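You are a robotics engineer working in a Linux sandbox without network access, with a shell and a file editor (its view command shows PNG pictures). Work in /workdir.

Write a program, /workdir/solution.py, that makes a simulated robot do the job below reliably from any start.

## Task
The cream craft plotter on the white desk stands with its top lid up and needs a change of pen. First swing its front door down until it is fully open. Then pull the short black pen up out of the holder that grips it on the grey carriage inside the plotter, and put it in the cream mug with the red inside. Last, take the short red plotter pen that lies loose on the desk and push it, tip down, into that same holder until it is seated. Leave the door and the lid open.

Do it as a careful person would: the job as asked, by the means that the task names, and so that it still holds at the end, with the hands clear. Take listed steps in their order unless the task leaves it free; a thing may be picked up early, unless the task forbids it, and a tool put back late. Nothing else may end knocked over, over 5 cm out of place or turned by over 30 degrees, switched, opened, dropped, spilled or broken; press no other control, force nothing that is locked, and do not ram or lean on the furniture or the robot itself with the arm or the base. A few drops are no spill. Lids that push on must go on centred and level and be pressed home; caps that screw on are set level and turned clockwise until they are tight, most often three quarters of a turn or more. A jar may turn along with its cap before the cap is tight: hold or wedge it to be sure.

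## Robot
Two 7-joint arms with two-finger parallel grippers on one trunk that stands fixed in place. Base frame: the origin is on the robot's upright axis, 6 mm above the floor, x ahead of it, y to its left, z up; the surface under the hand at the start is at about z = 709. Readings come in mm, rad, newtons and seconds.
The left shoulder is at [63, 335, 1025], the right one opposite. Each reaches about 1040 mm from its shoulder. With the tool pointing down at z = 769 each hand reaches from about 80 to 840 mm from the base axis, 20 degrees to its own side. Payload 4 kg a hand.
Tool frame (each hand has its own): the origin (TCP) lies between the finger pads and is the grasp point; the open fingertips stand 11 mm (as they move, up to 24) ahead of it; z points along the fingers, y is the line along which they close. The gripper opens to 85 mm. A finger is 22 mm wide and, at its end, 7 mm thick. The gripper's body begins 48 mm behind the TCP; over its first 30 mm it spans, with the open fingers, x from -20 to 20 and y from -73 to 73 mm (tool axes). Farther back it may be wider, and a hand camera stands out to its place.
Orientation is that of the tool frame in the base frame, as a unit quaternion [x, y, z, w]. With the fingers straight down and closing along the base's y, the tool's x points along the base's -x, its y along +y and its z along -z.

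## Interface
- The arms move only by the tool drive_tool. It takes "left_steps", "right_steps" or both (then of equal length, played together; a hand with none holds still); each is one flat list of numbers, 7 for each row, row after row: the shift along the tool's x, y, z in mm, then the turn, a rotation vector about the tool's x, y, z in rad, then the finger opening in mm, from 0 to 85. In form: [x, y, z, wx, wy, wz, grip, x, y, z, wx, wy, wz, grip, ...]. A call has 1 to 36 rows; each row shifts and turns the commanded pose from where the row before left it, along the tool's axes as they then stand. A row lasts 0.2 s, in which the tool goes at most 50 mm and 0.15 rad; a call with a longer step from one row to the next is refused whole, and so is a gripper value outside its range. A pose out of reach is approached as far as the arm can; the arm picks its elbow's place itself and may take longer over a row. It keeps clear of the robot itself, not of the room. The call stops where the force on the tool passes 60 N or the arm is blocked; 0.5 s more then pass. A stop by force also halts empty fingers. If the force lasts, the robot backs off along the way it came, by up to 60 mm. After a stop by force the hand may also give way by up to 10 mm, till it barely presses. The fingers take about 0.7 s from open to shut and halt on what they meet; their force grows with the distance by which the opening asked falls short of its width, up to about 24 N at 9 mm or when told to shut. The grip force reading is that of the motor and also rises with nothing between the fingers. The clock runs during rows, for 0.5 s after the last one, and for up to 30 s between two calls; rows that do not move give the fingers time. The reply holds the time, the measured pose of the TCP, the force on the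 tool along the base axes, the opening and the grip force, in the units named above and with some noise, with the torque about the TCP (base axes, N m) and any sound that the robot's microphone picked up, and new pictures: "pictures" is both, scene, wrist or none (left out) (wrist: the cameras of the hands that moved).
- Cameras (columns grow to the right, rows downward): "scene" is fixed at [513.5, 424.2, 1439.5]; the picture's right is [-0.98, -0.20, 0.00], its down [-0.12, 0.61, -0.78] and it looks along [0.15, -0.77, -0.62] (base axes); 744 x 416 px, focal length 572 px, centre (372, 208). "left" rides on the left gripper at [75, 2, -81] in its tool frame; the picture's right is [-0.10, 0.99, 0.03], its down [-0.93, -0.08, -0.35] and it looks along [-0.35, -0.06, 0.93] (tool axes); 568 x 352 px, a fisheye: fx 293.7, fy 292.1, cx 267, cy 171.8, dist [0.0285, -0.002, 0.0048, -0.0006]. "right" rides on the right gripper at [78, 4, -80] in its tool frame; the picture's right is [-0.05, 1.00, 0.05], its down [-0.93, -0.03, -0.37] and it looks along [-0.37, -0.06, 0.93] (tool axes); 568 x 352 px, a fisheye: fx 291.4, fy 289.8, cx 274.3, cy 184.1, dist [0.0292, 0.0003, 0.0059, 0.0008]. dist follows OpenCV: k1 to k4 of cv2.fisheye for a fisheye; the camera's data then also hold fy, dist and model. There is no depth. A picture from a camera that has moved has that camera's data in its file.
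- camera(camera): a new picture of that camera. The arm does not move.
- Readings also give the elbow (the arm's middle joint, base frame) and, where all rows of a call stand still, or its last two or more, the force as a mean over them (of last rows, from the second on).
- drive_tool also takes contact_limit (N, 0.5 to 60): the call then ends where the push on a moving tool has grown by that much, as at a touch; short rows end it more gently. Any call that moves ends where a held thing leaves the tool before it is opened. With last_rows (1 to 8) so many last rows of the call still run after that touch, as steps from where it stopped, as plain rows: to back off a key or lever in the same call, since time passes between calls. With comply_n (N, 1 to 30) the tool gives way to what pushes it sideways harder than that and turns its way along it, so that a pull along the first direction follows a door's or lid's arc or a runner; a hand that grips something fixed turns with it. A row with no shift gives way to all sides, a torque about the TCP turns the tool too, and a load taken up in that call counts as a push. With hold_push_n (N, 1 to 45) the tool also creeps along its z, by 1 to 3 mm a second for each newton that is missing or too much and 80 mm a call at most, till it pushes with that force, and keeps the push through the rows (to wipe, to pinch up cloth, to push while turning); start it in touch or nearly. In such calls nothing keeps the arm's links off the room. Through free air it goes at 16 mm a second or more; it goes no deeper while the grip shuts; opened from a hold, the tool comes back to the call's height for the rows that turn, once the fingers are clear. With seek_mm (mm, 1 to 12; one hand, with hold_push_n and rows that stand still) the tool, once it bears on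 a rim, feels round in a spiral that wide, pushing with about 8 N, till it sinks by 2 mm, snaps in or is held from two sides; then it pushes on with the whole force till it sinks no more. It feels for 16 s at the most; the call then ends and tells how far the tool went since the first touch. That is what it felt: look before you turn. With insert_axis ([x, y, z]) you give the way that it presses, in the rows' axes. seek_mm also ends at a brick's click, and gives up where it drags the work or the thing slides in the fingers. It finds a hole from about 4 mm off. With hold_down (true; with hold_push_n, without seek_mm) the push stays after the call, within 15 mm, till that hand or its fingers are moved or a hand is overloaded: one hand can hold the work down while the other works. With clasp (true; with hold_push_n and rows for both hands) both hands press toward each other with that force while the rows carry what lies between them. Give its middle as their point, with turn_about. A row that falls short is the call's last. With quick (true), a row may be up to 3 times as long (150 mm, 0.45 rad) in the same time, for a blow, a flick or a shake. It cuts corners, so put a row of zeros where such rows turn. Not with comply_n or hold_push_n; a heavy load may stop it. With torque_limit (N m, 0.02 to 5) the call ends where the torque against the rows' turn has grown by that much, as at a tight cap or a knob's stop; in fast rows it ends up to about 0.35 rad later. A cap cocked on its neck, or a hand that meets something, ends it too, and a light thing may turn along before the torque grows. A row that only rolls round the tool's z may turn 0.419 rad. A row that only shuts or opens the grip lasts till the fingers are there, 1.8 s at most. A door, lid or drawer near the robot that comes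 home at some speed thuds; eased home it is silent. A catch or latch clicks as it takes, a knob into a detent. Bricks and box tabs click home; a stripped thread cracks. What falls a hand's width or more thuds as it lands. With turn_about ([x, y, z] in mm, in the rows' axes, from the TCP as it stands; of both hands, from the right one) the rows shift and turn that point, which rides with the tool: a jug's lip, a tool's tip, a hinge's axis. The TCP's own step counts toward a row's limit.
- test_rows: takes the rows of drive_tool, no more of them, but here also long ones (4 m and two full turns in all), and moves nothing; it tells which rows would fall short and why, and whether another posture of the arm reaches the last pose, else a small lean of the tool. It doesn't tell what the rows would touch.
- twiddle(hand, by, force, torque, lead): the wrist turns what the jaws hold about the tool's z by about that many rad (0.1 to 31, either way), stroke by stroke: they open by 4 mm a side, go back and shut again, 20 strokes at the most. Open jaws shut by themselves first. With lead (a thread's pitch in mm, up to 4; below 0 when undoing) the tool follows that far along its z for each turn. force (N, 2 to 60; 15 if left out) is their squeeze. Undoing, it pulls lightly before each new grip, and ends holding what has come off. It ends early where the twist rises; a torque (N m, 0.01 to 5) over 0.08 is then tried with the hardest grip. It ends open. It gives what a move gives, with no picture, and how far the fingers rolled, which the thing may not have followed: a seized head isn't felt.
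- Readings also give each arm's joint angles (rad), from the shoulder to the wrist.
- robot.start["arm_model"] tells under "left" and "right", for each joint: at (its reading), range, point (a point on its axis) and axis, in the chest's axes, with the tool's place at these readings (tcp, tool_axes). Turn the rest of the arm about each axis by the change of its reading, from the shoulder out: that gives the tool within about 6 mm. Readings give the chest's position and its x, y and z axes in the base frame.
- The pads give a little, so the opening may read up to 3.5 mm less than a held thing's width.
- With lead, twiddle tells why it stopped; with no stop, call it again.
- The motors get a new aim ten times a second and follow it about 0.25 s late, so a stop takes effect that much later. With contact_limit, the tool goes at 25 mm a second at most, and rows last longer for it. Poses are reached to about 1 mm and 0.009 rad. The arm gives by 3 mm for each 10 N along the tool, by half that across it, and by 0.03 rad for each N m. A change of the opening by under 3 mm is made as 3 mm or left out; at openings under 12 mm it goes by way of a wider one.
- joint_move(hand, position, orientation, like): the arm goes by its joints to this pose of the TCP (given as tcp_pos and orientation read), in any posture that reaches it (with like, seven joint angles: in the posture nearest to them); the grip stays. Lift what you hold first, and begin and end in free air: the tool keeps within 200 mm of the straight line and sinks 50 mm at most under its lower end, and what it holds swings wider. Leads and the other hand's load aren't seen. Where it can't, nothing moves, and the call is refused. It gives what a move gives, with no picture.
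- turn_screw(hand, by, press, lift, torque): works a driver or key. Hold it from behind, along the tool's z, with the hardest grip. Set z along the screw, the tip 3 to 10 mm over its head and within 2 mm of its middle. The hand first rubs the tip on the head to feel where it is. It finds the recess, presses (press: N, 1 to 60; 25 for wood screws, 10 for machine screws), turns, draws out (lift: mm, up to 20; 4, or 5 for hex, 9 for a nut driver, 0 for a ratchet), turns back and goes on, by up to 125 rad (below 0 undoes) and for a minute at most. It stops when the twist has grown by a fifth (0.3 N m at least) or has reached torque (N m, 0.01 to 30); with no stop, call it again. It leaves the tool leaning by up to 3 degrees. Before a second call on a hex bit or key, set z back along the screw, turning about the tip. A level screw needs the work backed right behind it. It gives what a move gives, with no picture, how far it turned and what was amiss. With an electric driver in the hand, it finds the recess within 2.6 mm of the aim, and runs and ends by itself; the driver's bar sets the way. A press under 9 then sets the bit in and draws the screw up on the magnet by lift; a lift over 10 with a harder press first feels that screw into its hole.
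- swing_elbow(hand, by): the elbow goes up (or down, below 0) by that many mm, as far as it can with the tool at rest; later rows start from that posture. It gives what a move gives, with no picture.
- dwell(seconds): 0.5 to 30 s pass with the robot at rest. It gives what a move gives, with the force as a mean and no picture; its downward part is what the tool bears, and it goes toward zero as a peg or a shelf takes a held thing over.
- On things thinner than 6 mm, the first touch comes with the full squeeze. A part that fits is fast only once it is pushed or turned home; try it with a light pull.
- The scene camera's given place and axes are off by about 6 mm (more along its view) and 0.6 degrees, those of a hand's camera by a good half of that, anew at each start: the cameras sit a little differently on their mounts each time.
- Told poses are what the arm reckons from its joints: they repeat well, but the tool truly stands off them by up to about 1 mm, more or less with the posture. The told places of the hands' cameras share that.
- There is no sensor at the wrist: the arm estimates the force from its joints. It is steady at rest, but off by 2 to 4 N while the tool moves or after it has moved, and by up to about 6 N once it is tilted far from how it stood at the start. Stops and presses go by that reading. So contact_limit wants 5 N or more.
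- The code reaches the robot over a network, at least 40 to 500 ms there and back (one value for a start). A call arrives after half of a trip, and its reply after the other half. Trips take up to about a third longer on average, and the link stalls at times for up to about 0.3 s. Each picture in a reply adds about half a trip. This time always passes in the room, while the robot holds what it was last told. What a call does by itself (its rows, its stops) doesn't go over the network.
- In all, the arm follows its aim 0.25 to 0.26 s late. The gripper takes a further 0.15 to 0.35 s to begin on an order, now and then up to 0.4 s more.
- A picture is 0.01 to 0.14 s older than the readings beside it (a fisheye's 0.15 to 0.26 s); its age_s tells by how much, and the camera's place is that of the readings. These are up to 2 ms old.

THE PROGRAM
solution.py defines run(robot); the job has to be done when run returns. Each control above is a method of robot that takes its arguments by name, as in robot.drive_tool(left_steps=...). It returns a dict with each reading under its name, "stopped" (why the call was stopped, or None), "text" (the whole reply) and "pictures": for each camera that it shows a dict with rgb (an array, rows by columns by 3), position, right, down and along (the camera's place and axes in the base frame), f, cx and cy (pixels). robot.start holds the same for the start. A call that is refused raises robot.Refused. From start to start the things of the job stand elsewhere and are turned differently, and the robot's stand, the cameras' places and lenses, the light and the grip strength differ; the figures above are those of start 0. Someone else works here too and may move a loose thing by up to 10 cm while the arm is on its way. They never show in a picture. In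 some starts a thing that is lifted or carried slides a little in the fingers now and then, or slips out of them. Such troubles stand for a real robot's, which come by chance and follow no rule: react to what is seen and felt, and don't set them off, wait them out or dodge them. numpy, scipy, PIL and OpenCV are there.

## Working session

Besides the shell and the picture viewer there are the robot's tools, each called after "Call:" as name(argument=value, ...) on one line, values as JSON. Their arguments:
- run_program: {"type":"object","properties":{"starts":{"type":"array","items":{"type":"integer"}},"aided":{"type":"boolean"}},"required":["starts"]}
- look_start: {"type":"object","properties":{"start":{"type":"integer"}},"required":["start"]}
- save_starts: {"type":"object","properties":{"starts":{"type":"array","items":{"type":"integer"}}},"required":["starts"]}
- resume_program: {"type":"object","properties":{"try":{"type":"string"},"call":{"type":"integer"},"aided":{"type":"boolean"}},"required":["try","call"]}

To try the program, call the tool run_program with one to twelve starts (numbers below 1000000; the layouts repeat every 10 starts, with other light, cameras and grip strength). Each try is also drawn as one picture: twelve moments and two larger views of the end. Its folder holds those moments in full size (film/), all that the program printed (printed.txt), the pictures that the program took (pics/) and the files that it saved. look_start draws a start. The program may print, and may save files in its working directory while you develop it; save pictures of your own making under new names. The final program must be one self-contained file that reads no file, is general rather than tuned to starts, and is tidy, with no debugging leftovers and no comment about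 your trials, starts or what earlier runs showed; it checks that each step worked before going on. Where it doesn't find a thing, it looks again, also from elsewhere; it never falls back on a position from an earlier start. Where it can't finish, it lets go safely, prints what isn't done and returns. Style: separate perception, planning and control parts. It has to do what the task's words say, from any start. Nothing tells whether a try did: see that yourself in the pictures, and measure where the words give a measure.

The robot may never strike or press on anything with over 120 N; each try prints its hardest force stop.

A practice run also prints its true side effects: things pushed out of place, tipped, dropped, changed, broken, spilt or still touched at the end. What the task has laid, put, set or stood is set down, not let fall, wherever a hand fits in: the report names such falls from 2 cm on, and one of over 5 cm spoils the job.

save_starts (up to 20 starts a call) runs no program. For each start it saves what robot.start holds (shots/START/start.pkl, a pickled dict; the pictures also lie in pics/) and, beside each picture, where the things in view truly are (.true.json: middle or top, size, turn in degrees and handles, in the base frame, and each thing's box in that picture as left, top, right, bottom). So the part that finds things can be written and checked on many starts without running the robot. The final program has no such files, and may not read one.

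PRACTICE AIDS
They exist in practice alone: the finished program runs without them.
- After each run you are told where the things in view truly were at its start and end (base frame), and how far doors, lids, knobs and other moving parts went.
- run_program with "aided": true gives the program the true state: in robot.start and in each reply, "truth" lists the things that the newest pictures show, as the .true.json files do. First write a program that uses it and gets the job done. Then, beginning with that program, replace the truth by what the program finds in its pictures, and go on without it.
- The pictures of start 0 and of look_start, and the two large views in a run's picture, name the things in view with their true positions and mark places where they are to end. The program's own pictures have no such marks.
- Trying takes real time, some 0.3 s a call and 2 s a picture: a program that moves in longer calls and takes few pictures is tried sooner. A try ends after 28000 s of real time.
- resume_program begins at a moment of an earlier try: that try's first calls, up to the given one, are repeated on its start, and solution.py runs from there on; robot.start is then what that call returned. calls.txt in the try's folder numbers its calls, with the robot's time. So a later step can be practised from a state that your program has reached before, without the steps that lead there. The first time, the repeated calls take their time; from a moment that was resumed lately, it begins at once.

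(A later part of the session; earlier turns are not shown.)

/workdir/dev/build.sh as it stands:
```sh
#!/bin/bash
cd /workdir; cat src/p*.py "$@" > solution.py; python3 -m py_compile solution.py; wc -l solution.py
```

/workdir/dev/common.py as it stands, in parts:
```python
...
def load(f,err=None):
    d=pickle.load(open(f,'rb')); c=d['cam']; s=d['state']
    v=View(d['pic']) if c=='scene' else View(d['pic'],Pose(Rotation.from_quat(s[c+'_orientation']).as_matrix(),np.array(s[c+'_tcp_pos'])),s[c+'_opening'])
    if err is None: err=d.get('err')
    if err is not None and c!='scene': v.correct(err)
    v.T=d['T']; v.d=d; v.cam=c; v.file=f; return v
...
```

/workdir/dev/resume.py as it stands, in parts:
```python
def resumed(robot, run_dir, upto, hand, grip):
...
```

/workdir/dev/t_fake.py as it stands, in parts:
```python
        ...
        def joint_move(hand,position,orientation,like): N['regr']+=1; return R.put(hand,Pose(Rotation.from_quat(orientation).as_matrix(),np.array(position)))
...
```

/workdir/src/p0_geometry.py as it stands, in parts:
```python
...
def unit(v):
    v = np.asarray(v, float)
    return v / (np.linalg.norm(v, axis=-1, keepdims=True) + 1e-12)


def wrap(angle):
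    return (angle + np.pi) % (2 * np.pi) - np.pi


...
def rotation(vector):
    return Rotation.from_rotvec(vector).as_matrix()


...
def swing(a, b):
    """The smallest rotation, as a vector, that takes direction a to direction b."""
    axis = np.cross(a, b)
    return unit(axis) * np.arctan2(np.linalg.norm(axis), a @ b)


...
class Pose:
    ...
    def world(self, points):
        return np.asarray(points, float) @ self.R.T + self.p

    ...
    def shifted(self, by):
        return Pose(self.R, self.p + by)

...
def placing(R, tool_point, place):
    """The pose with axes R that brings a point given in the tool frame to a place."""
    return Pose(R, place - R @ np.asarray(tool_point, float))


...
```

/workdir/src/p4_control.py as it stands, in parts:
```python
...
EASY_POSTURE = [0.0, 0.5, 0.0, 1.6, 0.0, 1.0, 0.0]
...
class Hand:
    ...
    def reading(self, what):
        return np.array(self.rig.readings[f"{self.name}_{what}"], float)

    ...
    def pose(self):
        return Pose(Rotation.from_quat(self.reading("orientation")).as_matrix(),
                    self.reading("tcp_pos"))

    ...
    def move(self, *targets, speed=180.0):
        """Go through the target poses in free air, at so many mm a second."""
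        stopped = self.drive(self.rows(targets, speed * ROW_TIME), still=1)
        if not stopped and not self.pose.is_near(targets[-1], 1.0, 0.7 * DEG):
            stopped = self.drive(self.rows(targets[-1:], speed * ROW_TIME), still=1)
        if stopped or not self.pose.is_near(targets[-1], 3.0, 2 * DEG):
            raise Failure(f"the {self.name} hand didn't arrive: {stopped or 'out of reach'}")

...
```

```bash
cd /workdir && cat src/p1_vision.py; cat dev/hooks.py dev/x.py dev/resume.py dev/common.py dev/lg.sh
```

```text
# ======================================================================================
# Perception: cameras and outline fitting
# ======================================================================================


class View:
    """One picture with its camera's pose and lens; tool and opening are those of its hand."""

    def __init__(self, picture, tool=None, opening=None):
        u, _, vt = np.linalg.svd(np.column_stack([picture[k] for k in ("right", "down", "along")]))
        self.told = self.pose = Pose(u @ vt, np.array(picture["position"], float))
        self.tool, self.opening = tool, opening
        self.rgb = cv2.GaussianBlur(np.asarray(picture["rgb"], np.float32), (0, 0), 0.7)
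        self.focal = np.array([picture["f"], picture.get("fy", picture["f"])], float)
        self.centre = np.array([picture["cx"], picture["cy"]], float)
        self.angles = np.linspace(0, 1.45, 1500)
        if picture.get("model") == "fisheye":
            self.radii = self.angles * np.polyval([*picture["dist"][::-1], 1], self.angles**2)
        else:
            self.radii = np.tan(self.angles)
        self.channels = {}

    def correct(self, error):
        """Allow for the mount's error: a shift and a rotation vector in the camera's axes."""
        self.pose = self.told @ Pose(rotation(error[3:]), error[:3])
        return self

    def project(self, points):
        q = self.pose.local(points)
        off_axis = np.hypot(q[..., 0], q[..., 1]) + 1e-9
        radius = np.interp(np.arctan2(off_axis, q[..., 2]), self.angles, self.radii)
        return q[..., :2] * (radius / off_axis)[..., None] * self.focal + self.centre

    def shows(self, pixels, margin=2):
        size = np.array(self.rgb.shape[1::-1])
        return np.all((pixels >= margin) & (pixels <= size - 1 - margin), axis=-1)

    def sample(self, channel, pixels):
        """A channel's values at pixels, an array of rows by columns by 2."""
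        if channel not in self.channels:
            self.channels[channel] = channel(self.rgb).astype(np.float32)
        return cv2.remap(self.channels[channel], pixels.astype(np.float32), None,
                         cv2.INTER_LINEAR, borderMode=cv2.BORDER_REPLICATE)


def greenness(rgb):
    """High on the blue-green of the cutting mat, low on greys, cream and yellow-green."""
    r, g, b = np.moveaxis(rgb, -1, 0)
    return np.minimum(np.minimum(g - r, 3 * (b - r) + 0.2 * g), 6 * (g - b) + 0.3 * g) / (g + 15)


def redness(rgb):
    """High on pure red, low on pink, orange, brown and everything pale."""
    r, g, b = np.moveaxis(rgb, -1, 0)
    return (r - np.maximum(g, b)) / (r + 20)


def red_excess(rgb):
    return (rgb[..., 0] - rgb[..., 1:].mean(-1)) / 150


def lightness(rgb):
    return np.sqrt(rgb.mean(-1) / 40)


def brightness(rgb):
    """Like lightness, but strong colours count as bright."""
    return np.sqrt(rgb.max(-1) / 40)


def vividness(rgb):
    """Low on black alone, and high on a colour even where it lies in deep shadow."""
    return np.sqrt((rgb.max(-1) + 1.5 * np.ptp(rgb, axis=-1)) / 40)


def paleness(rgb):
    """High on white and cream, low on black and on strong colours."""
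    return np.sqrt(rgb.min(-1) / 40)


class Cone:
    """The directions in which an eye sees a convex solid.

    A solid of two vertices is a lone edge, with its inside on the right as seen.
    """

    def __init__(self, eye, solid):
        self.eye = eye
        rays = unit(solid - eye)
        flat = rays @ axes(rays.mean(0), np.array([0.61, 0.7, 0.37]))
        flat = flat[:, :2] / np.maximum(flat[:, 2:], 0.02)
        self.first = cv2.convexHull((1000 * flat).astype(np.float32), returnPoints=False)[:, 0]
        self.second = np.roll(self.first, -1)
        if len(solid) == 2:
            self.first, self.second = np.array([[0], [1]])
        sides = np.cross(rays[self.second], rays[self.first])
        self.spans = np.arctan2(np.linalg.norm(sides, axis=1),
                                np.sum(rays[self.first] * rays[self.second], axis=1))
        self.outward = unit(sides)

    def covers(self, points, margin=0.0):
        inside = np.all(unit(points - self.eye) @ self.outward.T < margin, axis=-1)
        return inside & (len(self.outward) > 1)


def in_sight(view, points, hiders=(), margin=0.012):
    """Which points the view shows, clear of its own fingers and of the hiding solids."""
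    hiders = list(hiders)
    if view.tool is not None:
        hiders += [view.tool.world(solid) for solid in finger_solids(view.opening)]
    seen = view.shows(view.project(points))
    for solid in hiders:
        seen &= ~Cone(view.pose.p, solid).covers(points, margin)
    return seen


@dataclass
class Model:
    """A thing as a union of convex solids that depends on some parameters, and its look."""
    solids: object        # parameters -> list of vertex arrays
    channel: object       # rgb -> the values in which the thing stands out
    contrast: float       # the least step at its outline, below 0 if it is the darker side
    hiders: tuple = ()    # solids that may stand before it
    spacing: float = 3.0  # pixels between the points of its outline


class Outline:
    """Points along the outline of a model in one view, tied to the model's vertices."""

    def __init__(self, view, model, params):
        self.view, self.model = view, model
        solids = model.solids(params)
        vertices = np.vstack(solids)
        cones = [Cone(view.pose.p, solid) for solid in solids]
        parts, base = [], 0
        for solid, cone in zip(solids, cones):
            ends = np.cumsum(cone.spans)
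            at = np.arange(0.001, ends[-1], model.spacing / view.focal[0])
            side = np.searchsorted(ends, at)
            share = (ends[side] - at) / (cone.spans[side] + 1e-12)
            mix = np.zeros((len(at), len(vertices)))
            mix[np.arange(len(at)), base + cone.first[side]] = share
            mix[np.arange(len(at)), base + cone.second[side]] = 1 - share
            outer = np.ones(len(at), bool)
            for other in cones:
                if other is not cone:
                    outer &= ~other.covers(mix @ vertices, 0.004)
            parts.append((mix[outer], cone.outward[side][outer]))
            base += len(solid)
        mix, outward = (np.vstack(column) for column in zip(*parts))
        points = mix @ vertices
        seen = in_sight(view, points, model.hiders)
        self.mix, self.points = mix[seen], points[seen]
        self.normals = unit(view.project(self.points + outward[seen]) - view.project(self.points))
        self.share_in_sight = seen.sum() / max(len(seen), 1)

    def agreement(self, shifts, width):
        """For each shift of the model, the mean step across its outline, from -1 to 1."""
        pixels = self.view.project(self.points + shifts[:, None])
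        inside, outside = (self.view.sample(self.model.channel, pixels + side * self.normals)
                           for side in (-width, width))
        step = np.tanh((inside - outside) / (4 * self.model.contrast))
        return np.mean(step * self.view.shows(pixels), axis=1)

    def snap(self, reach, shift):
        """Find the best edge within reach pixels of each shifted point, and how far to trust it."""
        blur = max(0.7, reach / 8)
        offsets = np.arange(-reach - 3, reach + 3.1, 0.5)
        pixels = self.view.project(self.points) + shift
        across = pixels[:, None] + offsets[:, None] * self.normals[:, None]
        along = (self.normals[:, ::-1] * [1, -1])[:, None]
        profile = np.mean([self.view.sample(self.model.channel, across + k * along)
                           for k in (-1, 0, 1)], axis=0)
        profile = cv2.GaussianBlur(profile, (0, 1), 2 * blur)
        step = -np.gradient(profile, 0.5, axis=1) * (2.5 + 2 * blur) / self.model.contrast
        peak = (step >= np.roll(step, 1, 1)) & (step > np.roll(step, -1, 1))
        nearness = np.exp(-((offsets / reach) ** 2)) * (abs(offsets) <= reach)
        merit = np.sqrt(np.maximum(step, 0)) * peak * nearness
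        rows, best = np.arange(len(step)), np.clip(merit.argmax(1), 1, len(offsets) - 2)
        low, top, high = (step[rows, best + k] for k in (-1, 0, 1))
        fine = np.clip((high - low) / (2 * (2 * top - low - high) + 1e-9), -1, 1)
        self.edges = pixels + (offsets[best] + 0.5 * fine)[:, None] * self.normals
        self.trust = np.clip(top / 2, 0, 1) * (merit[rows, best] > 0)

    def misses(self, vertices, shift):
        pixels = self.view.project(self.mix @ vertices) + shift
        return np.sum((pixels - self.edges) * self.normals, axis=1)


def outlines(views, model, params):
    found = [Outline(view, model, params) for view in views]
    return [outline for outline in found if len(outline.points) > 4]


def search(views, model, params, shifts, width):
    """How well the model's outline agrees with the views, for each of the shifts."""
    scores = [outline.agreement(shifts, width) for outline in outlines(views, model, params)]
    return np.sum(scores, axis=0) / len(views) + np.zeros(len(shifts))


def fit(views, model, guess, spread, reaches, prior=None, play=1.5):
    """Move the parameters until the model's outline lies on the edges in the views.

    The spread tells how far each parameter may be from its prior value, which is the guess
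    unless given. Edges are sought within each of the reaches in turn, in pixels. Also fitted
    are the halo that blur puts round a thing, and a shift of each view by about play pixels,
    since an arm stands a little off its told pose.
    Returns the parameters and the share of the outline that lies on an edge.
    """
    count = len(guess)
    prior = np.append(guess if prior is None else prior, np.zeros(1 + 2 * len(views)))
    spread = np.maximum([*spread, 1.0, *[play] * 2 * len(views)], 1e-6)
    scaled = (np.append(guess, prior[count:]) - prior) / spread

    def unpacked(x):
        params, halo, shifts = np.split(prior + x * spread, [count, count + 1])
        return params, halo, dict(zip(views, shifts.reshape(-1, 2)))

    def misses(x):
        params, halo, shifts = unpacked(x)
        vertices = np.vstack(model.solids(params))
        return halo + np.concatenate([one.misses(vertices, shifts[one.view]) for one in found])

    def residuals(x):
        miss = misses(x) / (reach / 4)
        return np.concatenate([trust * np.sign(miss) * np.sqrt(np.log1p(miss**2)), 2 * x])

    for reach in reaches:
        params, _, shifts = unpacked(scaled)
        found = outlines(views, model, params)
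        if not found:
            return np.array(guess, float), 0.0
        for outline in found:
            outline.snap(reach, shifts[outline.view])
        trust = np.concatenate([outline.trust for outline in found])
        scaled = least_squares(residuals, scaled, method="lm", max_nfev=15 * len(scaled)).x
    on_edge = (abs(misses(scaled)) < 1.5) & (trust >= 0.5)
    return unpacked(scaled)[0], float(on_edge.mean())


def lattice(xs, ys, zs, step):
    """Points that fill the given ranges."""
    return box(*[np.arange(low, high + step / 2, step) for low, high in (xs, ys, zs)])


def level_grid(centre, reach, step):
    """A level square of points round a centre, as rows by columns by 3."""
    x, y = np.meshgrid(*[np.arange(-reach, reach + step / 2, step)] * 2)
    return np.stack([x, y, np.zeros_like(x)], axis=-1) + centre


def patches(mask, least):
    """The connected parts of a mask that have at least so many cells, largest first."""
    count, labels, stats, _ = cv2.connectedComponentsWithStats(mask.astype(np.uint8))
    order = sorted(range(1, count), key=lambda i: -stats[i, cv2.CC_STAT_AREA])
    return [labels == i for i in order if stats[i, cv2.CC_STAT_AREA] >= least]


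def mount_error(views):
    """How a hand's camera truly sits, from where its views show the pads of its open fingers."""
    mounts = [view.tool.inverse() @ view.told for view in views]
    mount = Pose(Rotation.from_matrix([one.R for one in mounts]).mean().as_matrix(),
                 np.mean([one.p for one in mounts], axis=0))
    own = [copy.copy(view) for view in views]
    for view in own:
        view.pose, view.tool = mount, None
    opening = np.mean([view.opening for view in views])
    y, z = knuckle(opening)
    pad = np.vstack([box((-10.8, 10.8), (y - 7.2, y - 5.6), (z + 7.2, z + 41.5)),
                     box((-7.8, 7.8), (y - 7.2, y - 5.6), [z + 44.5])])

    def seeming_pads(error):
        move = mount @ Pose(rotation(error[3:]), error[:3]).inverse() @ mount.inverse()
        return [move.world(pad * [1, side, 1]) for side in (1, -1)]

    model = Model(seeming_pads, brightness, -0.05, tuple(finger_solids(opening)[4:]))
    shifts = lattice((-10, 10), (-10, 10), (-10, 10), 1.0)
    shift = shifts[search(own, model, np.zeros(6), -shifts @ mount.R.T, 2).argmax()]
    error, on_edge = fit(own, model, np.append(shift, np.zeros(3)), [3.5] * 3 + [0.006] * 3,
                         reaches=(4, 3, 2, 2), prior=np.zeros(6), play=0.0)
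    return error if on_edge > 0.5 else None




# ---- dev hooks ----
import pickle as _pk, sys as _sys, time as _time
np.set_printoptions(precision=1, suppress=True, linewidth=170)
_HELD = [0]; _SEEN = []; TRUTH = {}; PENS = []; TAG = ['x']; _N = [0]; _LOG = []
def _log(*a):
    if not _LOG: _LOG.append(open('log.txt', 'w'))
    print(*a, file=_LOG[0], flush=True)
def _note(r):
    for t in r.get('truth') or []:
        o = TRUTH.get(t['name'])
        if t['name'] == 'plotter pen' and not _HELD[0] and all(np.linalg.norm(np.subtract(t['centre'], c)) > 12 for c in _SEEN): _log('   PEN AT', t['centre'], t['tilt'])
        if t['name'] == 'plotter pen': _SEEN.append(t['centre'])
        if o and 'centre' in t and np.linalg.norm(np.subtract(t['centre'], o['centre'])) > 4: _log('   MOVED', t['name'], o['centre'], t['centre'])
    PENS[:] = [t for t in r.get('truth') or [] if t['name'] == 'plotter pen'] or PENS
    for t in r.get('truth') or []:
        TRUTH[t['name'] + (('_up' if t['tilt'] < 30 else '_flat') if t['name'] == 'plotter pen' else '')] = t
_KNOWN = ('time_s','tcp_pos','orientation','contact_force','ft_torque','opening','grip_force','joint angles','elbow','chest position','chest axes','mean force')
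_call = Rig.call
def _logged(self, control, **kw):
    if not _N[0]:
        _N[0] = 1; _note(self.robot.start); _pk.dump(dict(self.robot.start), open('start.pkl', 'wb'))
    _HELD[0] = any(h.held for h in self.hands)
    r = _call(self, control, **kw); _note(r); s = self.readings
    f = _sys._getframe(1); names = []; job = None
    while f is not None and f.f_code.co_name != 'run':
        if f.f_code.co_name not in ('drive', 'look', '<listcomp>', '<genexpr>', 'views_of', 'first_find', 'overviews', 'leaving_by', '__exit__', 'attempt', '<lambda>'): names.append(f.f_code.co_name)
        if isinstance(f.f_locals.get('self'), Worker): job = f.f_locals['self']
        f = f.f_back
    sc = job and job.scene
    if control == 'camera':
        c = kw['camera']; h = [h for h in self.hands if h.name == c]
        tag = TAG[0] if TAG[0] != 'x' else (names + ['run'])[0].replace('_', '')
        held = h and h[0].held and (h[0].held.middle, h[0].held.direction, h[0].held.scale)
        _pk.dump({'pic': r['pictures'][c], 'cam': c, 'state': {k: v for k, v in s.items() if k not in ('pictures', 'arm_model', 'truth')}, 'T': dict(TRUTH), 'pens': list(PENS), 'err': h[0].mount_error if h else None, 'held': held,
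                  'scene': sc and (sc.mat.params, sc.plotter.params, sc.holder, sc.mug and (sc.mug.mouth, sc.mug.radius))}, open(f'v{_N[0]:03d}_{tag}.pkl', 'wb'))
        _log(f'#{_N[0]} pic {c} {tag}')
    elif control != 'test_rows':
        h = kw.get('hand') or ('left' if 'left_steps' in kw else 'right' if 'right_steps' in kw else job.hand.name)
        extra = [l for l in r['text'].split('\n') if 'joints allow' not in l and l.split(':')[0].replace('left_', '').replace('right_', '') not in _KNOWN]
        p = np.array(s[h+'_tcp_pos']); p = sc.plotter.frame.local(p) if sc else p
        hd = [x for x in self.hands if x.name == h][0]; tp = [t for t in r.get('truth') or [] if t['name'] == 'plotter pen']
        if hd.held and tp:
            t = min(tp, key=lambda t: np.linalg.norm(t['centre'] - hd.pen.middle))
            extra.append(f"held off {hd.pose.local(t['centre']) - hd.held.middle} tilt {t['tilt']} vs {np.arccos(-0.99999*hd.pen.direction[2]) / DEG:.0f}")
        _log(f"#{_N[0]} t={s['time_s']:.0f} {h[0]} {'<'.join(names[:3])} p={p} F={np.round(s[h+'_contact_force']).astype(int)} o={s[h+'_opening']} ez={s[h+'_elbow'][2]:.0f} q={' '.join('%.1f' % q for q in s[h+'_joint angles'])}", *['!! ' + e for e in extra])
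    elif 'every row' not in r['text']:
        _log(f'#{_N[0]} test', r['text'][:300])
    _N[0] += 1
    return r
Rig.call = _logged
_fit0 = fit; _Q = []
def fit(*a, **k):
    r = _fit0(*a, **k); _Q.append(round(r[1], 2)); return r
def _spy(name):
    g = globals(); f = g[name]
    def w(*a, **k):
        n = len(_Q); t = _time.process_time(); r = f(*a, **k)
        d = r.params if hasattr(r, 'params') else r
        if isinstance(r, Plotter): d = f'{r.frame.p} yaw {r.yaw/DEG:.1f} scale {100*r.scale} door {r.door_angle/DEG:.1f}'
        if isinstance(r, Pen): d = f'{r.middle} dir {100*r.direction} s {r.scale:.3f}'
        if isinstance(r, Plan): d = f'cost {r.cost:.1f} arm y {r.arm.shoulder[1]:.0f}'
        _log('   ', name, d, _Q[n:], '%.1fs' % (_time.process_time() - t)); return r
    g[name] = w
for _n in [n for n in list(globals()) if n.startswith('find_')] + ['refine_mat', 'mount_error', 'plan_taking', 'mug_stands', 'pen_shade', 'red_extent', 'collar_gap', 'plan_pinch']: _spy(_n)

_ins = plan_insertion; _K = [0]
_irp = Job.insert_red_pen
def _first(self):
    _K[0] += 1; return _irp(self)
Job.insert_red_pen = _first
def plan_insertion(arm, scene, held):
    p = _ins(arm, scene, held); d = {1: 6.0, 2: -7.0}.get(_K[0], 0)
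    return p and replace(p, poses=[q.shifted(d * q.R[:, 2]) for q in p.poses])
def resumed(robot, run_dir, upto, hand, grip):
    import glob
    class Fake: pass
    f = Fake(); f.start = _pk.load(open(f'/workdir/runs/{run_dir}/start.pkl', 'rb'))
    job = Job(f); job.rig.robot = robot; job.rig.readings.update(robot.start); _N[0] = 1
    for n in sorted(glob.glob(f'/workdir/runs/{run_dir}/v*.pkl')):
        if int(n.split('/')[-1][1:4]) <= upto:
            d = _pk.load(open(n, 'rb'))
            for h in job.rig.hands:
                if h.name == d['cam']: h.mount_error = d['err']
    m, p, H, mug = d['scene']
    job.scene = Scene(Mat(level_pose(*m[:4]), *m[4:]), Plotter.of(p), H, mug and Mug(*mug))
    job.hand = [h for h in job.rig.hands if h.name == hand][0]; job.hand.grip = grip
    job.hand.held = d['held'] and Pen(*d['held'])
    return job
def show(job, tag):
    h = job.hand; T = TRUTH; p = [q for q in PENS if q['tilt'] < 40][-1:]
    print(tag, job.scene.plotter.frame.local(h.pose.p), 'F', h.reading('contact_force'), 'M', 10*h.reading('ft_torque'), 'o', h.opening, 'hold', T['plotter pen holder']['now'], 'sl', T['plotter slider']['now'], 'car', T.get('plotter carriage', {}).get('now'), [(q['centre'][2], q['centre'][2]-T['pen holder']['top'][2], q['tilt']) for q in p])
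import sys,pickle,json,glob,time,os
for _f in sorted(glob.glob('/workdir/src/p*.py')): exec(compile(open(_f).read(),_f,'exec'))
np.set_printoptions(precision=2, suppress=True, linewidth=170)
def name(t):
    n=t['name']
    return n+('_up' if t['tilt']<30 else '_flat') if n=='plotter pen' else n
def shot(s):
    st=pickle.load(open(f'/workdir/shots/{s}/start.pkl','rb')); T={}
    for f in glob.glob(f'/workdir/shots/{s}/pics/*.true.json'):
        for t in json.load(open(f))['things']: T[name(t)]=t
    V={c:View(p,*(() if c=='scene' else (Pose(Rotation.from_quat(st[c+'_orientation']).as_matrix(),np.array(st[c+'_tcp_pos'])),st[c+'_opening']))) for c,p in st['pictures'].items()}
    return st,V,T
SHOTS=sorted(int(os.path.basename(d)) for d in glob.glob('/workdir/shots/*'))
def draw(view,sets,k=2,crop=None,gamma=0.75):
    im=cv2.resize((255*(np.clip(view.rgb[:,:,::-1],0,255)/255.)**gamma).astype(np.uint8),None,fx=k,fy=k,interpolation=cv2.INTER_CUBIC)
    for pts,col in zip(sets,[(0,255,255),(255,0,255),(255,255,0),(0,255,0)]*5):
        for u in view.project(pts): cv2.circle(im,(int(((u[0]+.5)*k-.5)*16),int(((u[1]+.5)*k-.5)*16)),12,col,-1,cv2.LINE_AA,4)
    if crop is not None:
        if len(crop)==3:
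            c=view.project(crop[0]); w,h=crop[1:]; x=int(np.clip(c[0]-w/2,0,view.rgb.shape[1]-w)); y=int(np.clip(c[1]-h/2,0,view.rgb.shape[0]-h)); crop=(x,y,x+w,y+h)
        im=im[int(crop[1]*k):int(crop[1]*k)+int((crop[3]-crop[1])*k),int(crop[0]*k):int(crop[0]*k)+int((crop[2]-crop[0])*k)]
    return im
def sheet(ims,cols,f='/workdir/dev/o.png'):
    h=max(i.shape[0] for i in ims); w=max(i.shape[1] for i in ims)
    ims=[cv2.copyMakeBorder(i,0,h-i.shape[0],0,w-i.shape[1],cv2.BORDER_CONSTANT) for i in ims]
    while len(ims)%cols: ims.append(ims[0]*0)
    cv2.imwrite(f,np.vstack([np.hstack(ims[i:i+cols]) for i in range(0,len(ims),cols)]))
def load(f,err=None):
    d=pickle.load(open(f,'rb')); c=d['cam']; s=d['state']
    v=View(d['pic']) if c=='scene' else View(d['pic'],Pose(Rotation.from_quat(s[c+'_orientation']).as_matrix(),np.array(s[c+'_tcp_pos'])),s[c+'_opening'])
    if err is None: err=d.get('err')
    if err is not None and c!='scene': v.correct(err)
    v.T=d['T']; v.d=d; v.cam=c; v.file=f; return v
def loads(run,tag,err=None): return [load(f,err) for f in sorted(glob.glob(f'{run}/v*_{tag}.pkl'))]
def start_views(run):
    st=pickle.load(open(run+'/start.pkl','rb'))
    return [View(p,*(() if c=='scene' else (Pose(Rotation.from_quat(st[c+'_orientation']).as_matrix(),np.array(st[c+'_tcp_pos'])),st[c+'_opening']))) for c,p in st['pictures'].items()]
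def runs(pat): return sorted(glob.glob('/workdir/runs/'+pat),key=lambda r:(r.split('_start')[0],int(r.split('start')[-1].split('_')[0])))
CAL=pickle.load(open('/workdir/dev/cal.pkl','rb'))
def cal_of(run):
    for k,v in CAL.items():
        if os.path.basename(k)==os.path.basename(run): return v
def plane(v,o,ex,ey,xr,yr,k=6,grid=10,gamma=0.7):
    x,y=np.meshgrid(np.arange(xr[0],xr[1],1/k),np.arange(yr[1],yr[0],-1/k))
    uv=v.project(o+x[...,None]*ex+y[...,None]*ey).astype(np.float32)
    im=cv2.remap(v.d['pic']['rgb'],uv,None,cv2.INTER_CUBIC)[:,:,::-1]
    im=np.ascontiguousarray((255*(im/255.)**gamma).astype(np.uint8))
    for gx in range(int(np.ceil(xr[0]/grid))*grid,xr[1],grid):
        cv2.putText(im,str(gx),(int((gx-xr[0])*k)-6,12),0,0.4,(255,0,0))
        for gy in range(int(np.ceil(yr[0]/grid))*grid,yr[1],grid):
            cv2.circle(im,(int((gx-xr[0])*k),int((yr[1]-gy)*k)),1,(255,0,0),-1)
            cv2.putText(im,str(gy),(0,int((yr[1]-gy)*k)+4),0,0.4,(255,0,0))
    return im
def true_frame(run):
    T=loads(run,'plotter')[0].T; D=T['plotter front door']; C=T['craft plotter']
    return level_pose(*D['centre'][:2],C['foot_top_z'][0],yaw_of(np.cross(-unit(D['axis']),UP))), C['size'][0]/510
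def selfcal(run):
    V=loads(run,'*')
    for c in ('left','right'):
        W=[v for v in V if v.cam==c]
        if W:
            e=mount_error([v for v in W if v.opening>84][(2 if c=='left' and '007' in run else 0):][:4])
            for v in W: v.correct(e)
    return lambda tag:[v for v in V if v.file.endswith('_'+tag+'.pkl')]
_fit=fit; FITS=[]
def fit(*a,**k):
    r=_fit(*a,**k); FITS.append(r); return r
def state(run,n):
    """arms, scene, view of the newest picture up to call n"""
    run='/workdir/runs/'+run; st=pickle.load(open(run+'/start.pkl','rb'))
    class F: start=st
    rig=Rig(F); f=[f for f in sorted(glob.glob(run+'/v*.pkl')) if int(f.split('/')[-1][1:4])<=n][-1]
    v=load(f); m,p,H,mug=v.d['scene']
    return [h.arm for h in rig.hands],Scene(Mat(level_pose(*m[:4]),*m[4:]),Plotter.of(p),H,mug and Mug(*mug)),v
def why(arm,S,opening,pose,held=None,below=3):
    p=Planner(arm,S,opening,held); a=arm.posture(pose)
    return 'strain %.2f (%d,%d,%d)'%(arm.strain(pose),a[0],a[1]/DEG,a[2]/DEG),{k:round(float(g),1) for k,g in zip(p.obstacles,p.gaps(pose)) if g<below}
#!/bin/bash
# lg.sh run from to : compact log
awk -v a=$2 -v b=$3 '/^#/{n=substr($1,2)+0} n>=a && n<=b' /workdir/runs/$1/log.txt | sed -e 's/ q=[-0-9. ]*/ /' -e 's/  */ /g' -e 's/\[ /[/g' -e 's/ \]/]/g' | cut -c1-${4:-220}
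```

```bash
cd /workdir && ls runs | tail -8; cat runs/027_start40/printed.txt | head -20; grep -n "joint_move" runs/027_start40/calls.txt | cut -c1-260 | head -20; grep -c "" runs/027_start40/calls.txt; grep -l "settle" runs/02*/log.txt | while read f; do grep "settle" $f | grep -c "held off"; done | tr '\n' ' '
```

```text
026_start50
026_start51
026_start53
026_start57
027_start40
027_start42
027_start45
027_start47
Trouble: there is no clear way for the right hand.
Trouble: there is no clear way for the right hand.
Trouble: the red pen didn't go into the holder.
Trouble: there is no clear way for the right hand.
Trouble: there is no clear way for the right hand.
The pen is changed.
165:165 226.4 s joint_move
236:236 329.6 s joint_move
311:311 415.1 s joint_move
419
0 0 0 0 0 0 0 0 0 0 0 0 0 0 0 
```

```bash
cd /workdir && awk '/^#/{n=substr($1,2)+0} n>=100 && n<=150' runs/027_start40/log.txt | sed -e 's/  */ /g' -e 's/F=\[[^]]*\]//' | cut -c1-190
```

```text
#100 t=150 r raise_elbow<travel<gets_to p=[ -10.5 -105.2 102.8]  o=85.2 ez=1206 q=0.7 1.1 0.4 1.3 1.6 0.4 -2.3
#102 t=151 r move<take_route<travel p=[-11.1 -78.1 94.9]  o=85.2 ez=1119 q=0.7 1.3 0.3 0.9 1.2 0.9 -2.1
#103 t=152 r move<take_route<travel p=[-10.3 -79. 96.2]  o=85.2 ez=1118 q=0.8 1.3 0.3 0.9 1.2 0.9 -2.1
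#104 pic right inspectholder
#106 t=154 r move<take_route<travel p=[-42.9 -97.9 87.7]  o=85.2 ez=1127 q=0.8 1.3 0.4 1.5 2.0 0.9 -3.0
#107 pic right inspectholder
 find_holder [ 888.6 -160.4 778.3] [0.8] 0.6s
 find_holder_pen None [0.04] 0.2s
#109 t=159 r move<take_route<travel p=[-373.4 -354.8 182.4]  o=85.2 ez=1424 q=0.9 0.3 1.1 2.3 2.4 -0.4 -2.4
#110 t=160 r move<take_route<travel p=[-372.1 -354.9 182.6]  o=85.2 ez=1422 q=0.9 0.3 1.1 2.3 2.4 -0.4 -2.4
#111 pic right locatepen
 find_lying_pen [ 451.2 -325.7 718.4] dir [ 1.8 -99.7 7.8] s 0.992 [1.0, 0.76, 0.0, 0.0] 0.2s
 plan_taking cost 0.7 arm y -326 [] 3.0s
#113 t=167 r move<take_route<travel p=[-360.2 -309.2 140.6]  o=85.2 ez=1386 q=0.6 0.5 0.6 2.0 2.8 -0.8 -1.3
#114 pic right pickup
 find_lying_pen [ 449.9 -324.9 718.4] dir [ 1.8 -99.7 7.9] s 1.000 [0.99, 0.82] 0.2s
#115 t=169 r set_jaws<pick_up<bring p=[-360. -309.4 140.5]  o=22.3 ez=1386 q=0.6 0.5 0.6 2.0 2.8 -0.8 -1.3
#116 t=171 r move<pick_up<bring p=[-361.8 -309. 60.4]  o=22.3 ez=1348 q=0.5 0.7 0.5 2.0 2.7 -0.5 -1.2
#117 pic right pickup
 find_lying_pen [ 450.6 -324.7 718.4] dir [ 1.5 -99.7 7.6] s 0.999 [1.0, 0.81] 0.2s
#118 t=176 r feel<pick_up<bring p=[-361.1 -308.5 23.1]  o=22.3 ez=1325 q=0.4 0.8 0.4 2.1 2.6 -0.4 -1.2 !! stopped in row 22 (right hand): the force on the tool changed by as much as was aske
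#119 t=177 r move<pick_up<bring p=[-361.2 -308.4 23.1]  o=22.3 ez=1325 q=0.4 0.8 0.4 2.1 2.6 -0.4 -1.2
#120 t=179 r set_jaws<grasp<pick_up p=[-361.2 -308.4 23.3]  o=10.3 ez=1325 q=0.4 0.8 0.4 2.1 2.6 -0.4 -1.2
#121 pic right pickup
 red_extent [-45.2 32. ] [] 0.0s
#122 t=181 r move<pick_up<bring p=[-361.1 -308.5 85.4]  o=10.3 ez=1360 q=0.5 0.6 0.6 2.0 2.7 -0.6 -1.2 !! held off [ 0. -0.6 0.2] tilt 95 vs 94
#123 test right hand would fall short: row 8, 9, 10 (row 8: joint 7 at its end (1 is at the shoulder); short by 23.0 mm and 0.105 rad; another posture of the arm reaches the last pose)
#124 test right hand would fall short: row 8, 9, 10, 11 (row 8: joint 7 at its end (1 is at the shoulder); short by 18.0 mm and 0.07 rad; another posture of the arm reaches the last pose)
#125 test right hand would fall short: row 10, 11, 12 (row 10: joint 7 at its end (1 is at the shoulder); short by 24.0 mm and 0.14 rad; another posture of the arm reaches the last pose)
#126 test right hand would fall short: row 10, 11, 12 (row 10: joint 7 at its end (1 is at the shoulder); short by 23.0 mm and 0.175 rad; another posture of the arm reaches the last pose)
#127 test right hand would fall short: row 10, 11, 12 (row 10: joint 7 at its end (1 is at the shoulder); short by 23.0 mm and 0.105 rad; another posture of the arm reaches the last pose)
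#128 test right hand would fall short: row 10, 11, 12 (row 10: joint 7 at its end (1 is at the shoulder); short by 18.0 mm and 0.227 rad; another posture of the arm reaches the last pose)
#129 t=185 r regroup<travel<insert_red_pen p=[-361.1 -308.9 200.9]  o=10.3 ez=1407 q=0.7 0.4 0.7 1.9 2.9 -0.9 -1.4 !! held off [ 0.4 0.3 -0.3] tilt 95 vs 94
#130 t=188 r regroup<travel<insert_red_pen p=[-234.6 19.5 277.6]  o=10.3 ez=1245 q=0.7 1.0 0.6 0.5 2.7 -1.8 -2.0 !! held off [ 0.5 -0.3 0.4] tilt 95 vs 94
#131 t=190 r regroup<travel<insert_red_pen p=[-235.1 19.9 280.5]  o=10.3 ez=1378 q=1.1 0.6 0.8 1.6 2.3 -0.6 -1.4 !! held off [ 0.5 -0.1 0.6] tilt 74 vs 73
#132 t=192 r regroup<travel<insert_red_pen p=[-234.3 19. 279.4]  o=10.3 ez=1358 q=1.2 0.6 1.0 1.6 2.1 -0.7 -2.4 !! held off [ 0.7 -0.1 -0.3] tilt 56 vs 55
#133 test right hand would fall short: row 4, 5 (row 4: joint 7 at its end (1 is at the shoulder); short by 45.0 mm and 0.227 rad; another posture of the arm reaches the last pose)
#134 test right hand would fall short: row 4, 5, 6 (row 4: joint 7 at its end (1 is at the shoulder); short by 15.0 mm and 0.07 rad; another posture of the arm reaches the last pose)
#135 test right hand would fall short: row 3, 4, 5, 6 (row 3: joint 7 at its end (1 is at the shoulder); short by 6.0 mm and 0.052 rad; another posture of the arm reaches the last pose)
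#136 test right hand would fall short: row 4, 5, 6 (row 4: joint 7 at its end (1 is at the shoulder); short by 15.0 mm and 0.07 rad; another posture of the arm reaches the last pose)
#137 test right hand would fall short: row 3, 4, 5, 6 (row 3: joint 7 at its end (1 is at the shoulder); short by 6.0 mm and 0.052 rad; another posture of the arm reaches the last pose)
#138 test right hand would fall short: row 4, 5, 6 (row 4: joint 7 at its end (1 is at the shoulder); short by 15.0 mm and 0.07 rad; another posture of the arm reaches the last pose)
#139 t=194 r raise_elbow<travel<lay_down p=[-234. 19. 279.2]  o=10.3 ez=1385 q=1.0 0.5 0.6 1.6 2.5 -0.5 -2.6 !! held off [0.8 0.1 0.7] tilt 56 vs 55
#140 test right hand would fall short: row 3, 4, 5, 6 (row 3: joint 7 at its end (1 is at the shoulder); short by 5.0 mm and 0.052 rad; another posture of the arm reaches the last pose)
#141 test right hand would fall short: row 4, 5, 6, 7 (row 4: joint 7 at its end (1 is at the shoulder); short by 17.0 mm and 0.14 rad; another posture of the arm reaches the last pose)
#142 test right hand would fall short: row 4, 5, 6, 7 (row 4: joint 7 at its end (1 is at the shoulder); short by 27.0 mm and 0.244 rad; another posture of the arm reaches the last pose)
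#143 test right hand would fall short: row 4, 5, 6, 7 (row 4: joint 7 at its end (1 is at the shoulder); short by 17.0 mm and 0.14 rad; another posture of the arm reaches the last pose)
#144 test right hand would fall short: row 4, 5, 6, 7 (row 4: joint 7 at its end (1 is at the shoulder); short by 27.0 mm and 0.244 rad; another posture of the arm reaches the last pose)
#145 test right hand would fall short: row 4, 5, 6, 7 (row 4: joint 7 at its end (1 is at the shoulder); short by 17.0 mm and 0.14 rad; another posture of the arm reaches the last pose)
#146 t=196 r regroup<travel<lay_down p=[-234.1 19.1 279. ]  o=10.3 ez=1385 q=1.0 0.5 0.6 1.6 2.5 -0.5 -2.6 !! held off [0.9 0.3 0.5] tilt 56 vs 55
#147 t=196 r regroup<travel<lay_down p=[-235.2 19.3 280.1]  o=10.3 ez=1385 q=1.0 0.5 0.6 1.6 2.5 -0.5 -2.6 !! held off [0.8 0.6 0.6] tilt 56 vs 55
#148 t=197 r regroup<travel<lay_down p=[-235.1 19.2 279.9]  o=10.3 ez=1385 q=1.0 0.5 0.6 1.6 2.5 -0.5 -2.6 !! held off [0.9 0.5 0.4] tilt 56 vs 55
#149 t=198 r regroup<travel<lay_down p=[-234. 19.9 279.7]  o=10.3 ez=1384 q=1.0 0.5 0.6 1.6 2.5 -0.6 -2.6 !! held off [1.2 0.3 0.4] tilt 56 vs 56
#150 test right hand would fall short: row 3, 4, 5, 6 (row 3: joint 7 at its end (1 is at the shoulder); short by 5.0 mm and 0.035 rad; another posture of the arm reaches the last pose)
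```

```bash
cd /workdir && sed -n 126,140p runs/027_start40/calls.txt; cat > dev/y.py <<'EOF'
def run(robot):
    job = resumed(robot, '027_start40', 121, 'right', 0.0)
    h = job.hand; q = h.reading('joint angles'); print('q', np.round(q, 2), h.pose.p, h.opening)
    print(robot.start.get('arm_model', {}).get('right', {}).get('range'))
    P = h.pose
    def jm(tag, pose, like):
        try:
            r = robot.joint_move(hand='right', position=pose.p.tolist(), orientation=Rotation.from_matrix(pose.R).as_quat().tolist(), **({} if like is None else {'like': [float(x) for x in like]}))
            job.rig.readings.update(r); print(tag, 'OK', ' '.join('%.2f' % x for x in r['right_joint angles']), r['time_s'], r['right_opening']); return True
        except robot.Refused as e:
            print(tag, 'refused', str(e)[:400]); return False
    jm('same', P.shifted([0, 0, 10]), q)
    jm('easy', P, EASY_POSTURE)
    u = q.copy(); u[4] = wrap(u[4] + np.pi); u[5] *= -1; u[6] = wrap(u[6] + np.pi)
    jm('unflip', P, u)
    jm('easy', P, EASY_POSTURE)
EOF
dev/build.sh dev/hooks.py dev/resume.py dev/y.py; python3 - <<'EOF'
import pickle
s=pickle.load(open('/workdir/runs/027_start40/start.pkl','rb'))
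print(s['arm_model']['right'])
EOF
```

```text
126 182.2 s test_rows
127 182.4 s test_rows
128 182.5 s test_rows
129 184.7 s drive_tool
130 187.8 s drive_tool
131 189.7 s drive_tool
132 192.1 s drive_tool
133 192.2 s test_rows
134 192.3 s test_rows
135 192.4 s test_rows
136 192.5 s test_rows
137 192.6 s test_rows
138 192.7 s test_rows
139 194.3 s swing_elbow
140 194.4 s test_rows
2040 solution.py
{'at': [2.29808, -0.54384, 1.61495, 1.46276, 0.54507, 1.63886, 2.50717], 'range': [[-3.05433, 3.05433], [-2.19911, 2.19911], [-3.05433, 3.05433], [0.03491, 2.53073], [-3.05433, 3.05433], [-2.04204, 2.04204], [-3.05433, 3.05433]], 'point': [[60.0, -330.0, -128.4], [64.0, -326.4, 0.0], [141.1, -403.5, 180.0], [210.1, -480.5, 363.4], [374.3, -353.2, 381.2], [459.3, -290.5, 388.5], [459.5, -290.3, 221.1]], 'axis': [[0.0, 0.0, 1.0], [-0.747, -0.6648, 0.0], [-0.344, 0.3865, -0.8558], [-0.5354, 0.668, 0.5169], [-0.804, -0.5906, -0.0696], [-0.592, 0.806, -0.0005], [-0.0016, -0.0006, 1.0]], 'slides': [False, False, False, False, False, False, False], 'tcp': [459.7, -290.2, 79.0], 'tool_axes': [[-1.0, 0.0009, -0.0016], [0.0009, 1.0, 0.0006], [0.0016, 0.0006, -1.0]]}
```

Call:
resume_program(try="027_start40", call=132, aided=true)

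```text
start 40: the program ran to its end; ended at 193 s after 4 calls; force stops 0; side effects: plot pen red is still touched; picture: runs/028_start40/film.png
truly, at the start (base frame, mm): plotter front door middle [842.0, -26.0, 777.0], turned to 0.0 degrees (shut 0.0, open 88.0); plotter pen middle [889.0, -161.0, 779.0], turned -96.0 degrees; heart mug middle [592.0, -292.0, 757.0], turned 173.0 degrees; plotter pen middle [451.0, -325.0, 717.0], turned -11.0 degrees; pen holder top [889.0, -161.0, 738.0], turned -96.0 degrees; lamp head middle [873.0, -349.0, 1201.0], turned to 0.0 degrees (shut -20.0, open 35.0); headphone cord middle [524.0, -474.0, 721.0]; store flyer middle [342.0, -419.0, 709.0], its own corners [[367.0, -341.0, 709.0], [261.0, -437.0, 709.0], [316.0, -497.0, 709.0], [422.0, -401.0, 709.0]], 100% lying open; birthday coupon middle [365.0, -451.0, 710.0], its own corners [[373.0, -389.0, 710.0], [306.0, -472.0, 710.0], [358.0, -514.0, 709.0], [425.0, -431.0, 709.0]], 100% lying open; receipt middle [343.0, -447.0, 710.0], its own corners [[348.0, -391.0, 710.0], [292.0, -474.0, 710.0], [337.0, -503.0, 709.0], [393.0, -420.0, 709.0]], 100% lying open; headphones middle [514.0, -539.0, 729.0], turned 16.0 degrees
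truly, at the end (base frame, mm): plotter front door middle [793.0, -21.0, 730.0], turned to 88.0 degrees (shut 0.0, open 88.0); plotter pen middle [615.0, -302.0, 722.0], turned -94.0 degrees; heart mug middle [592.0, -292.0, 757.0], turned 173.0 degrees; plotter pen middle [600.0, 10.0, 969.0], turned -4.0 degrees; pen holder top [889.0, -161.0, 738.0], turned -96.0 degrees; grid craft mat middle [688.0, 9.0, 710.0], turned -95.0 degrees; plotter power key middle [850.0, -224.0, 840.0], slid to -0.0 (shut 0.0, open 2.0); plotter lid middle [972.0, -39.0, 901.0], turned to 92.0 degrees (shut 0.0, open 92.0); plotter heart key middle [848.0, -246.0, 840.0], slid to -0.0 (shut 0.0, open 2.0); craft plotter middle [912.0, -43.0, 774.0], turned -96.0 degrees; weeding pick middle [946.0, 161.0, 833.0], turned -111.0 degrees; plotter star key middle [846.0, -268.0, 840.0], slid to -0.0 (shut 0.0, open 2.0); vinyl scraper card middle [931.0, 182.0, 816.0], turned -103.0 degrees; plotter pen holder middle [889.0, -161.0, 764.0], slid to -0.0 (shut 0.0, open 9.0); plotter slider middle [887.0, -184.0, 780.0], slid to 0.0 (shut -33.0, open 33.0); plotter carriage middle [923.0, -189.0, 784.0], slid to 0.1 (shut 0.0, open 277.0)
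truly, parts that move: plotter front door turns from 0 (shut) to 88 (open) degrees: 0 at the start, 0 to 88 on the way, 88 at the end; lamp head turns from -20 (shut) to 35 (open) degrees: 0 at the start, 0 to 0 on the way, 0 at the end; glasses case flap turns from 0 (shut) to 140 (open) degrees: -0 at the start, -0 to -0 on the way, -0 at the end; plotter power key slides from 0 (shut) to 2 (open) mm: -0 at the start, -0 to -0 on the way, -0 at the end; plotter lid turns from 0 (shut) to 92 (open) degrees: 92 at the start, 92 to 92 on the way, 92 at the end; plotter pen holder slides from 0 (shut) to 9 (open) mm: -0 at the start, -0 to -0 on the way, -0 at the end; plotter heart key slides from 0 (shut) to 2 (open) mm: -0 at the start, -0 to -0 on the way, -0 at the end; plotter slider slides from -33 (shut) to 33 (open) mm: 0 at the start, 0 to 0 on the way, 0 at the end
q [ 1.2  0.7  1.   1.6  2.1 -0.7 -2.4] [609.8  16.5 988.7] 10.3
[[-3.05433, 3.05433], [-2.19911, 2.19911], [-3.05433, 3.05433], [0.03491, 2.53073], [-3.05433, 3.05433], [-2.04204, 2.04204], [-3.05433, 3.05433]]
same OK 1.18 0.64 1.02 1.59 2.15 -0.74 -2.39 192.9 10.3
easy refused it found no way there; nothing moved
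unflip refused it found no way there; nothing moved
easy refused it found no way there; nothing moved
```

```bash
cd /workdir && cat > dev/y.py <<'EOF'
def run(robot):
    job = resumed(robot, '027_start40', 121, 'right', 0.0)
    h = job.hand; q = h.reading('joint angles'); print('q', np.round(q, 2), h.pose.p, h.opening)
    P = h.pose
    def jm(tag, pose, like):
        try:
            r = robot.joint_move(hand='right', position=pose.p.tolist(), orientation=Rotation.from_matrix(pose.R).as_quat().tolist(), **({} if like is None else {'like': [float(x) for x in like]}))
            job.rig.readings.update(r); print(tag, 'OK', ' '.join('%.2f' % x for x in r['right_joint angles']), r['time_s'], r['right_opening']); return True
        except robot.Refused as e:
            print(tag, 'refused', str(e)[:400]); return False
    for share in (0.3, 0.5, 1.0):
        w = h.pose.world([0, 0, -h.arm.hand]); f = unit(w - h.reading('elbow'))
        R = rotation(share * swing(h.pose.R[:, 2], f)) @ h.pose.R
        S = placing(R, [0, 0, -h.arm.hand], w)
        h.move(S); print('straight', S.p, h.reading('joint angles'))
        if jm('easy', P, EASY_POSTURE): break
        q = h.reading('joint angles'); u = q.copy(); u[4] = wrap(u[4] + np.pi); u[5] *= -1; u[6] = wrap(u[6] + np.pi)
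        if jm('unflip', h.pose, u):
            jm('easy', P, EASY_POSTURE); break
EOF
dev/build.sh dev/hooks.py dev/resume.py dev/y.py
```

```text
2043 solution.py
```

Call:
resume_program(try="027_start40", call=132, aided=true)

```text
start 40: the program ran to its end; ended at 206 s after 10 calls; force stops 0; side effects: plot pen red is still touched; picture: runs/029_start40/film.png
truly, at the start (base frame, mm): plotter front door middle [842.0, -26.0, 777.0], turned to 0.0 degrees (shut 0.0, open 88.0); plotter pen middle [889.0, -161.0, 779.0], turned -96.0 degrees; heart mug middle [592.0, -292.0, 757.0], turned 173.0 degrees; plotter pen middle [451.0, -325.0, 717.0], turned -11.0 degrees; pen holder top [889.0, -161.0, 738.0], turned -96.0 degrees; lamp head middle [873.0, -349.0, 1201.0], turned to 0.0 degrees (shut -20.0, open 35.0); headphone cord middle [524.0, -474.0, 721.0]; store flyer middle [342.0, -419.0, 709.0], its own corners [[367.0, -341.0, 709.0], [261.0, -437.0, 709.0], [316.0, -497.0, 709.0], [422.0, -401.0, 709.0]], 100% lying open; birthday coupon middle [365.0, -451.0, 710.0], its own corners [[373.0, -389.0, 710.0], [306.0, -472.0, 710.0], [358.0, -514.0, 709.0], [425.0, -431.0, 709.0]], 100% lying open; receipt middle [343.0, -447.0, 710.0], its own corners [[348.0, -391.0, 710.0], [292.0, -474.0, 710.0], [337.0, -503.0, 709.0], [393.0, -420.0, 709.0]], 100% lying open; headphones middle [514.0, -539.0, 729.0], turned 16.0 degrees
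truly, at the end (base frame, mm): plotter front door middle [793.0, -21.0, 730.0], turned to 88.0 degrees (shut 0.0, open 88.0); heart mug middle [592.0, -292.0, 757.0], turned 173.0 degrees; plotter pen middle [760.0, -79.0, 1108.0], turned -20.0 degrees; pen holder top [889.0, -161.0, 738.0], turned -96.0 degrees; lamp head middle [873.0, -349.0, 1201.0], turned to 0.0 degrees (shut -20.0, open 35.0); plotter lid middle [972.0, -39.0, 901.0], turned to 92.0 degrees (shut 0.0, open 92.0); plotter power key middle [850.0, -224.0, 840.0], slid to -0.0 (shut 0.0, open 2.0); plotter heart key middle [848.0, -246.0, 840.0], slid to -0.0 (shut 0.0, open 2.0); plotter star key middle [846.0, -268.0, 840.0], slid to -0.0 (shut 0.0, open 2.0); plotter slider middle [887.0, -184.0, 780.0], slid to 0.0 (shut -33.0, open 33.0); craft plotter middle [912.0, -43.0, 774.0], turned -96.0 degrees; plotter pen holder middle [889.0, -161.0, 764.0], slid to -0.0 (shut 0.0, open 9.0); plotter carriage middle [923.0, -189.0, 784.0], slid to 0.1 (shut 0.0, open 277.0); weeding pick middle [946.0, 161.0, 833.0], turned -111.0 degrees; grid craft mat middle [688.0, 9.0, 710.0], turned -95.0 degrees; vinyl scraper card middle [931.0, 182.0, 816.0], turned -103.0 degrees
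truly, parts that move: plotter front door turns from 0 (shut) to 88 (open) degrees: 0 at the start, 0 to 88 on the way, 88 at the end; lamp head turns from -20 (shut) to 35 (open) degrees: 0 at the start, 0 to 0 on the way, 0 at the end; plotter power key slides from 0 (shut) to 2 (open) mm: -0 at the start, -0 to -0 on the way, -0 at the end; plotter lid turns from 0 (shut) to 92 (open) degrees: 92 at the start, 92 to 92 on the way, 92 at the end; plotter heart key slides from 0 (shut) to 2 (open) mm: -0 at the start, -0 to -0 on the way, -0 at the end; plotter star key slides from 0 (shut) to 2 (open) mm: -0 at the start, -0 to -0 on the way, -0 at the end; plotter pen holder slides from 0 (shut) to 9 (open) mm: -0 at the start, -0 to -0 on the way, -0 at the end; plotter slider slides from -33 (shut) to 33 (open) mm: 0 at the start, 0 to 0 on the way, 0 at the end
q [ 1.2  0.7  1.   1.6  2.1 -0.7 -2.4] [609.8  16.5 988.7] 10.3
straight [ 662.6   -3.  1020.9] [ 1.2  0.7  1.   1.6  2.1 -0.5 -2.3]
easy refused it found no way there; nothing moved
unflip refused it found no way there; nothing moved
straight [ 713.5  -31.6 1072.6] [ 1.2  0.7  1.1  1.6  2.  -0.3 -2.3]
easy refused it found no way there; nothing moved
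unflip refused it found no way there; nothing moved
straight [ 750.7  -70.  1138.9] [ 1.2  0.7  1.1  1.6  2.   0.  -2.2]
easy refused it found no way there; nothing moved
unflip OK 1.19 0.66 1.05 1.61 1.97 0.00 -2.23 205.7 10.3
easy refused it found no way there; nothing moved
```

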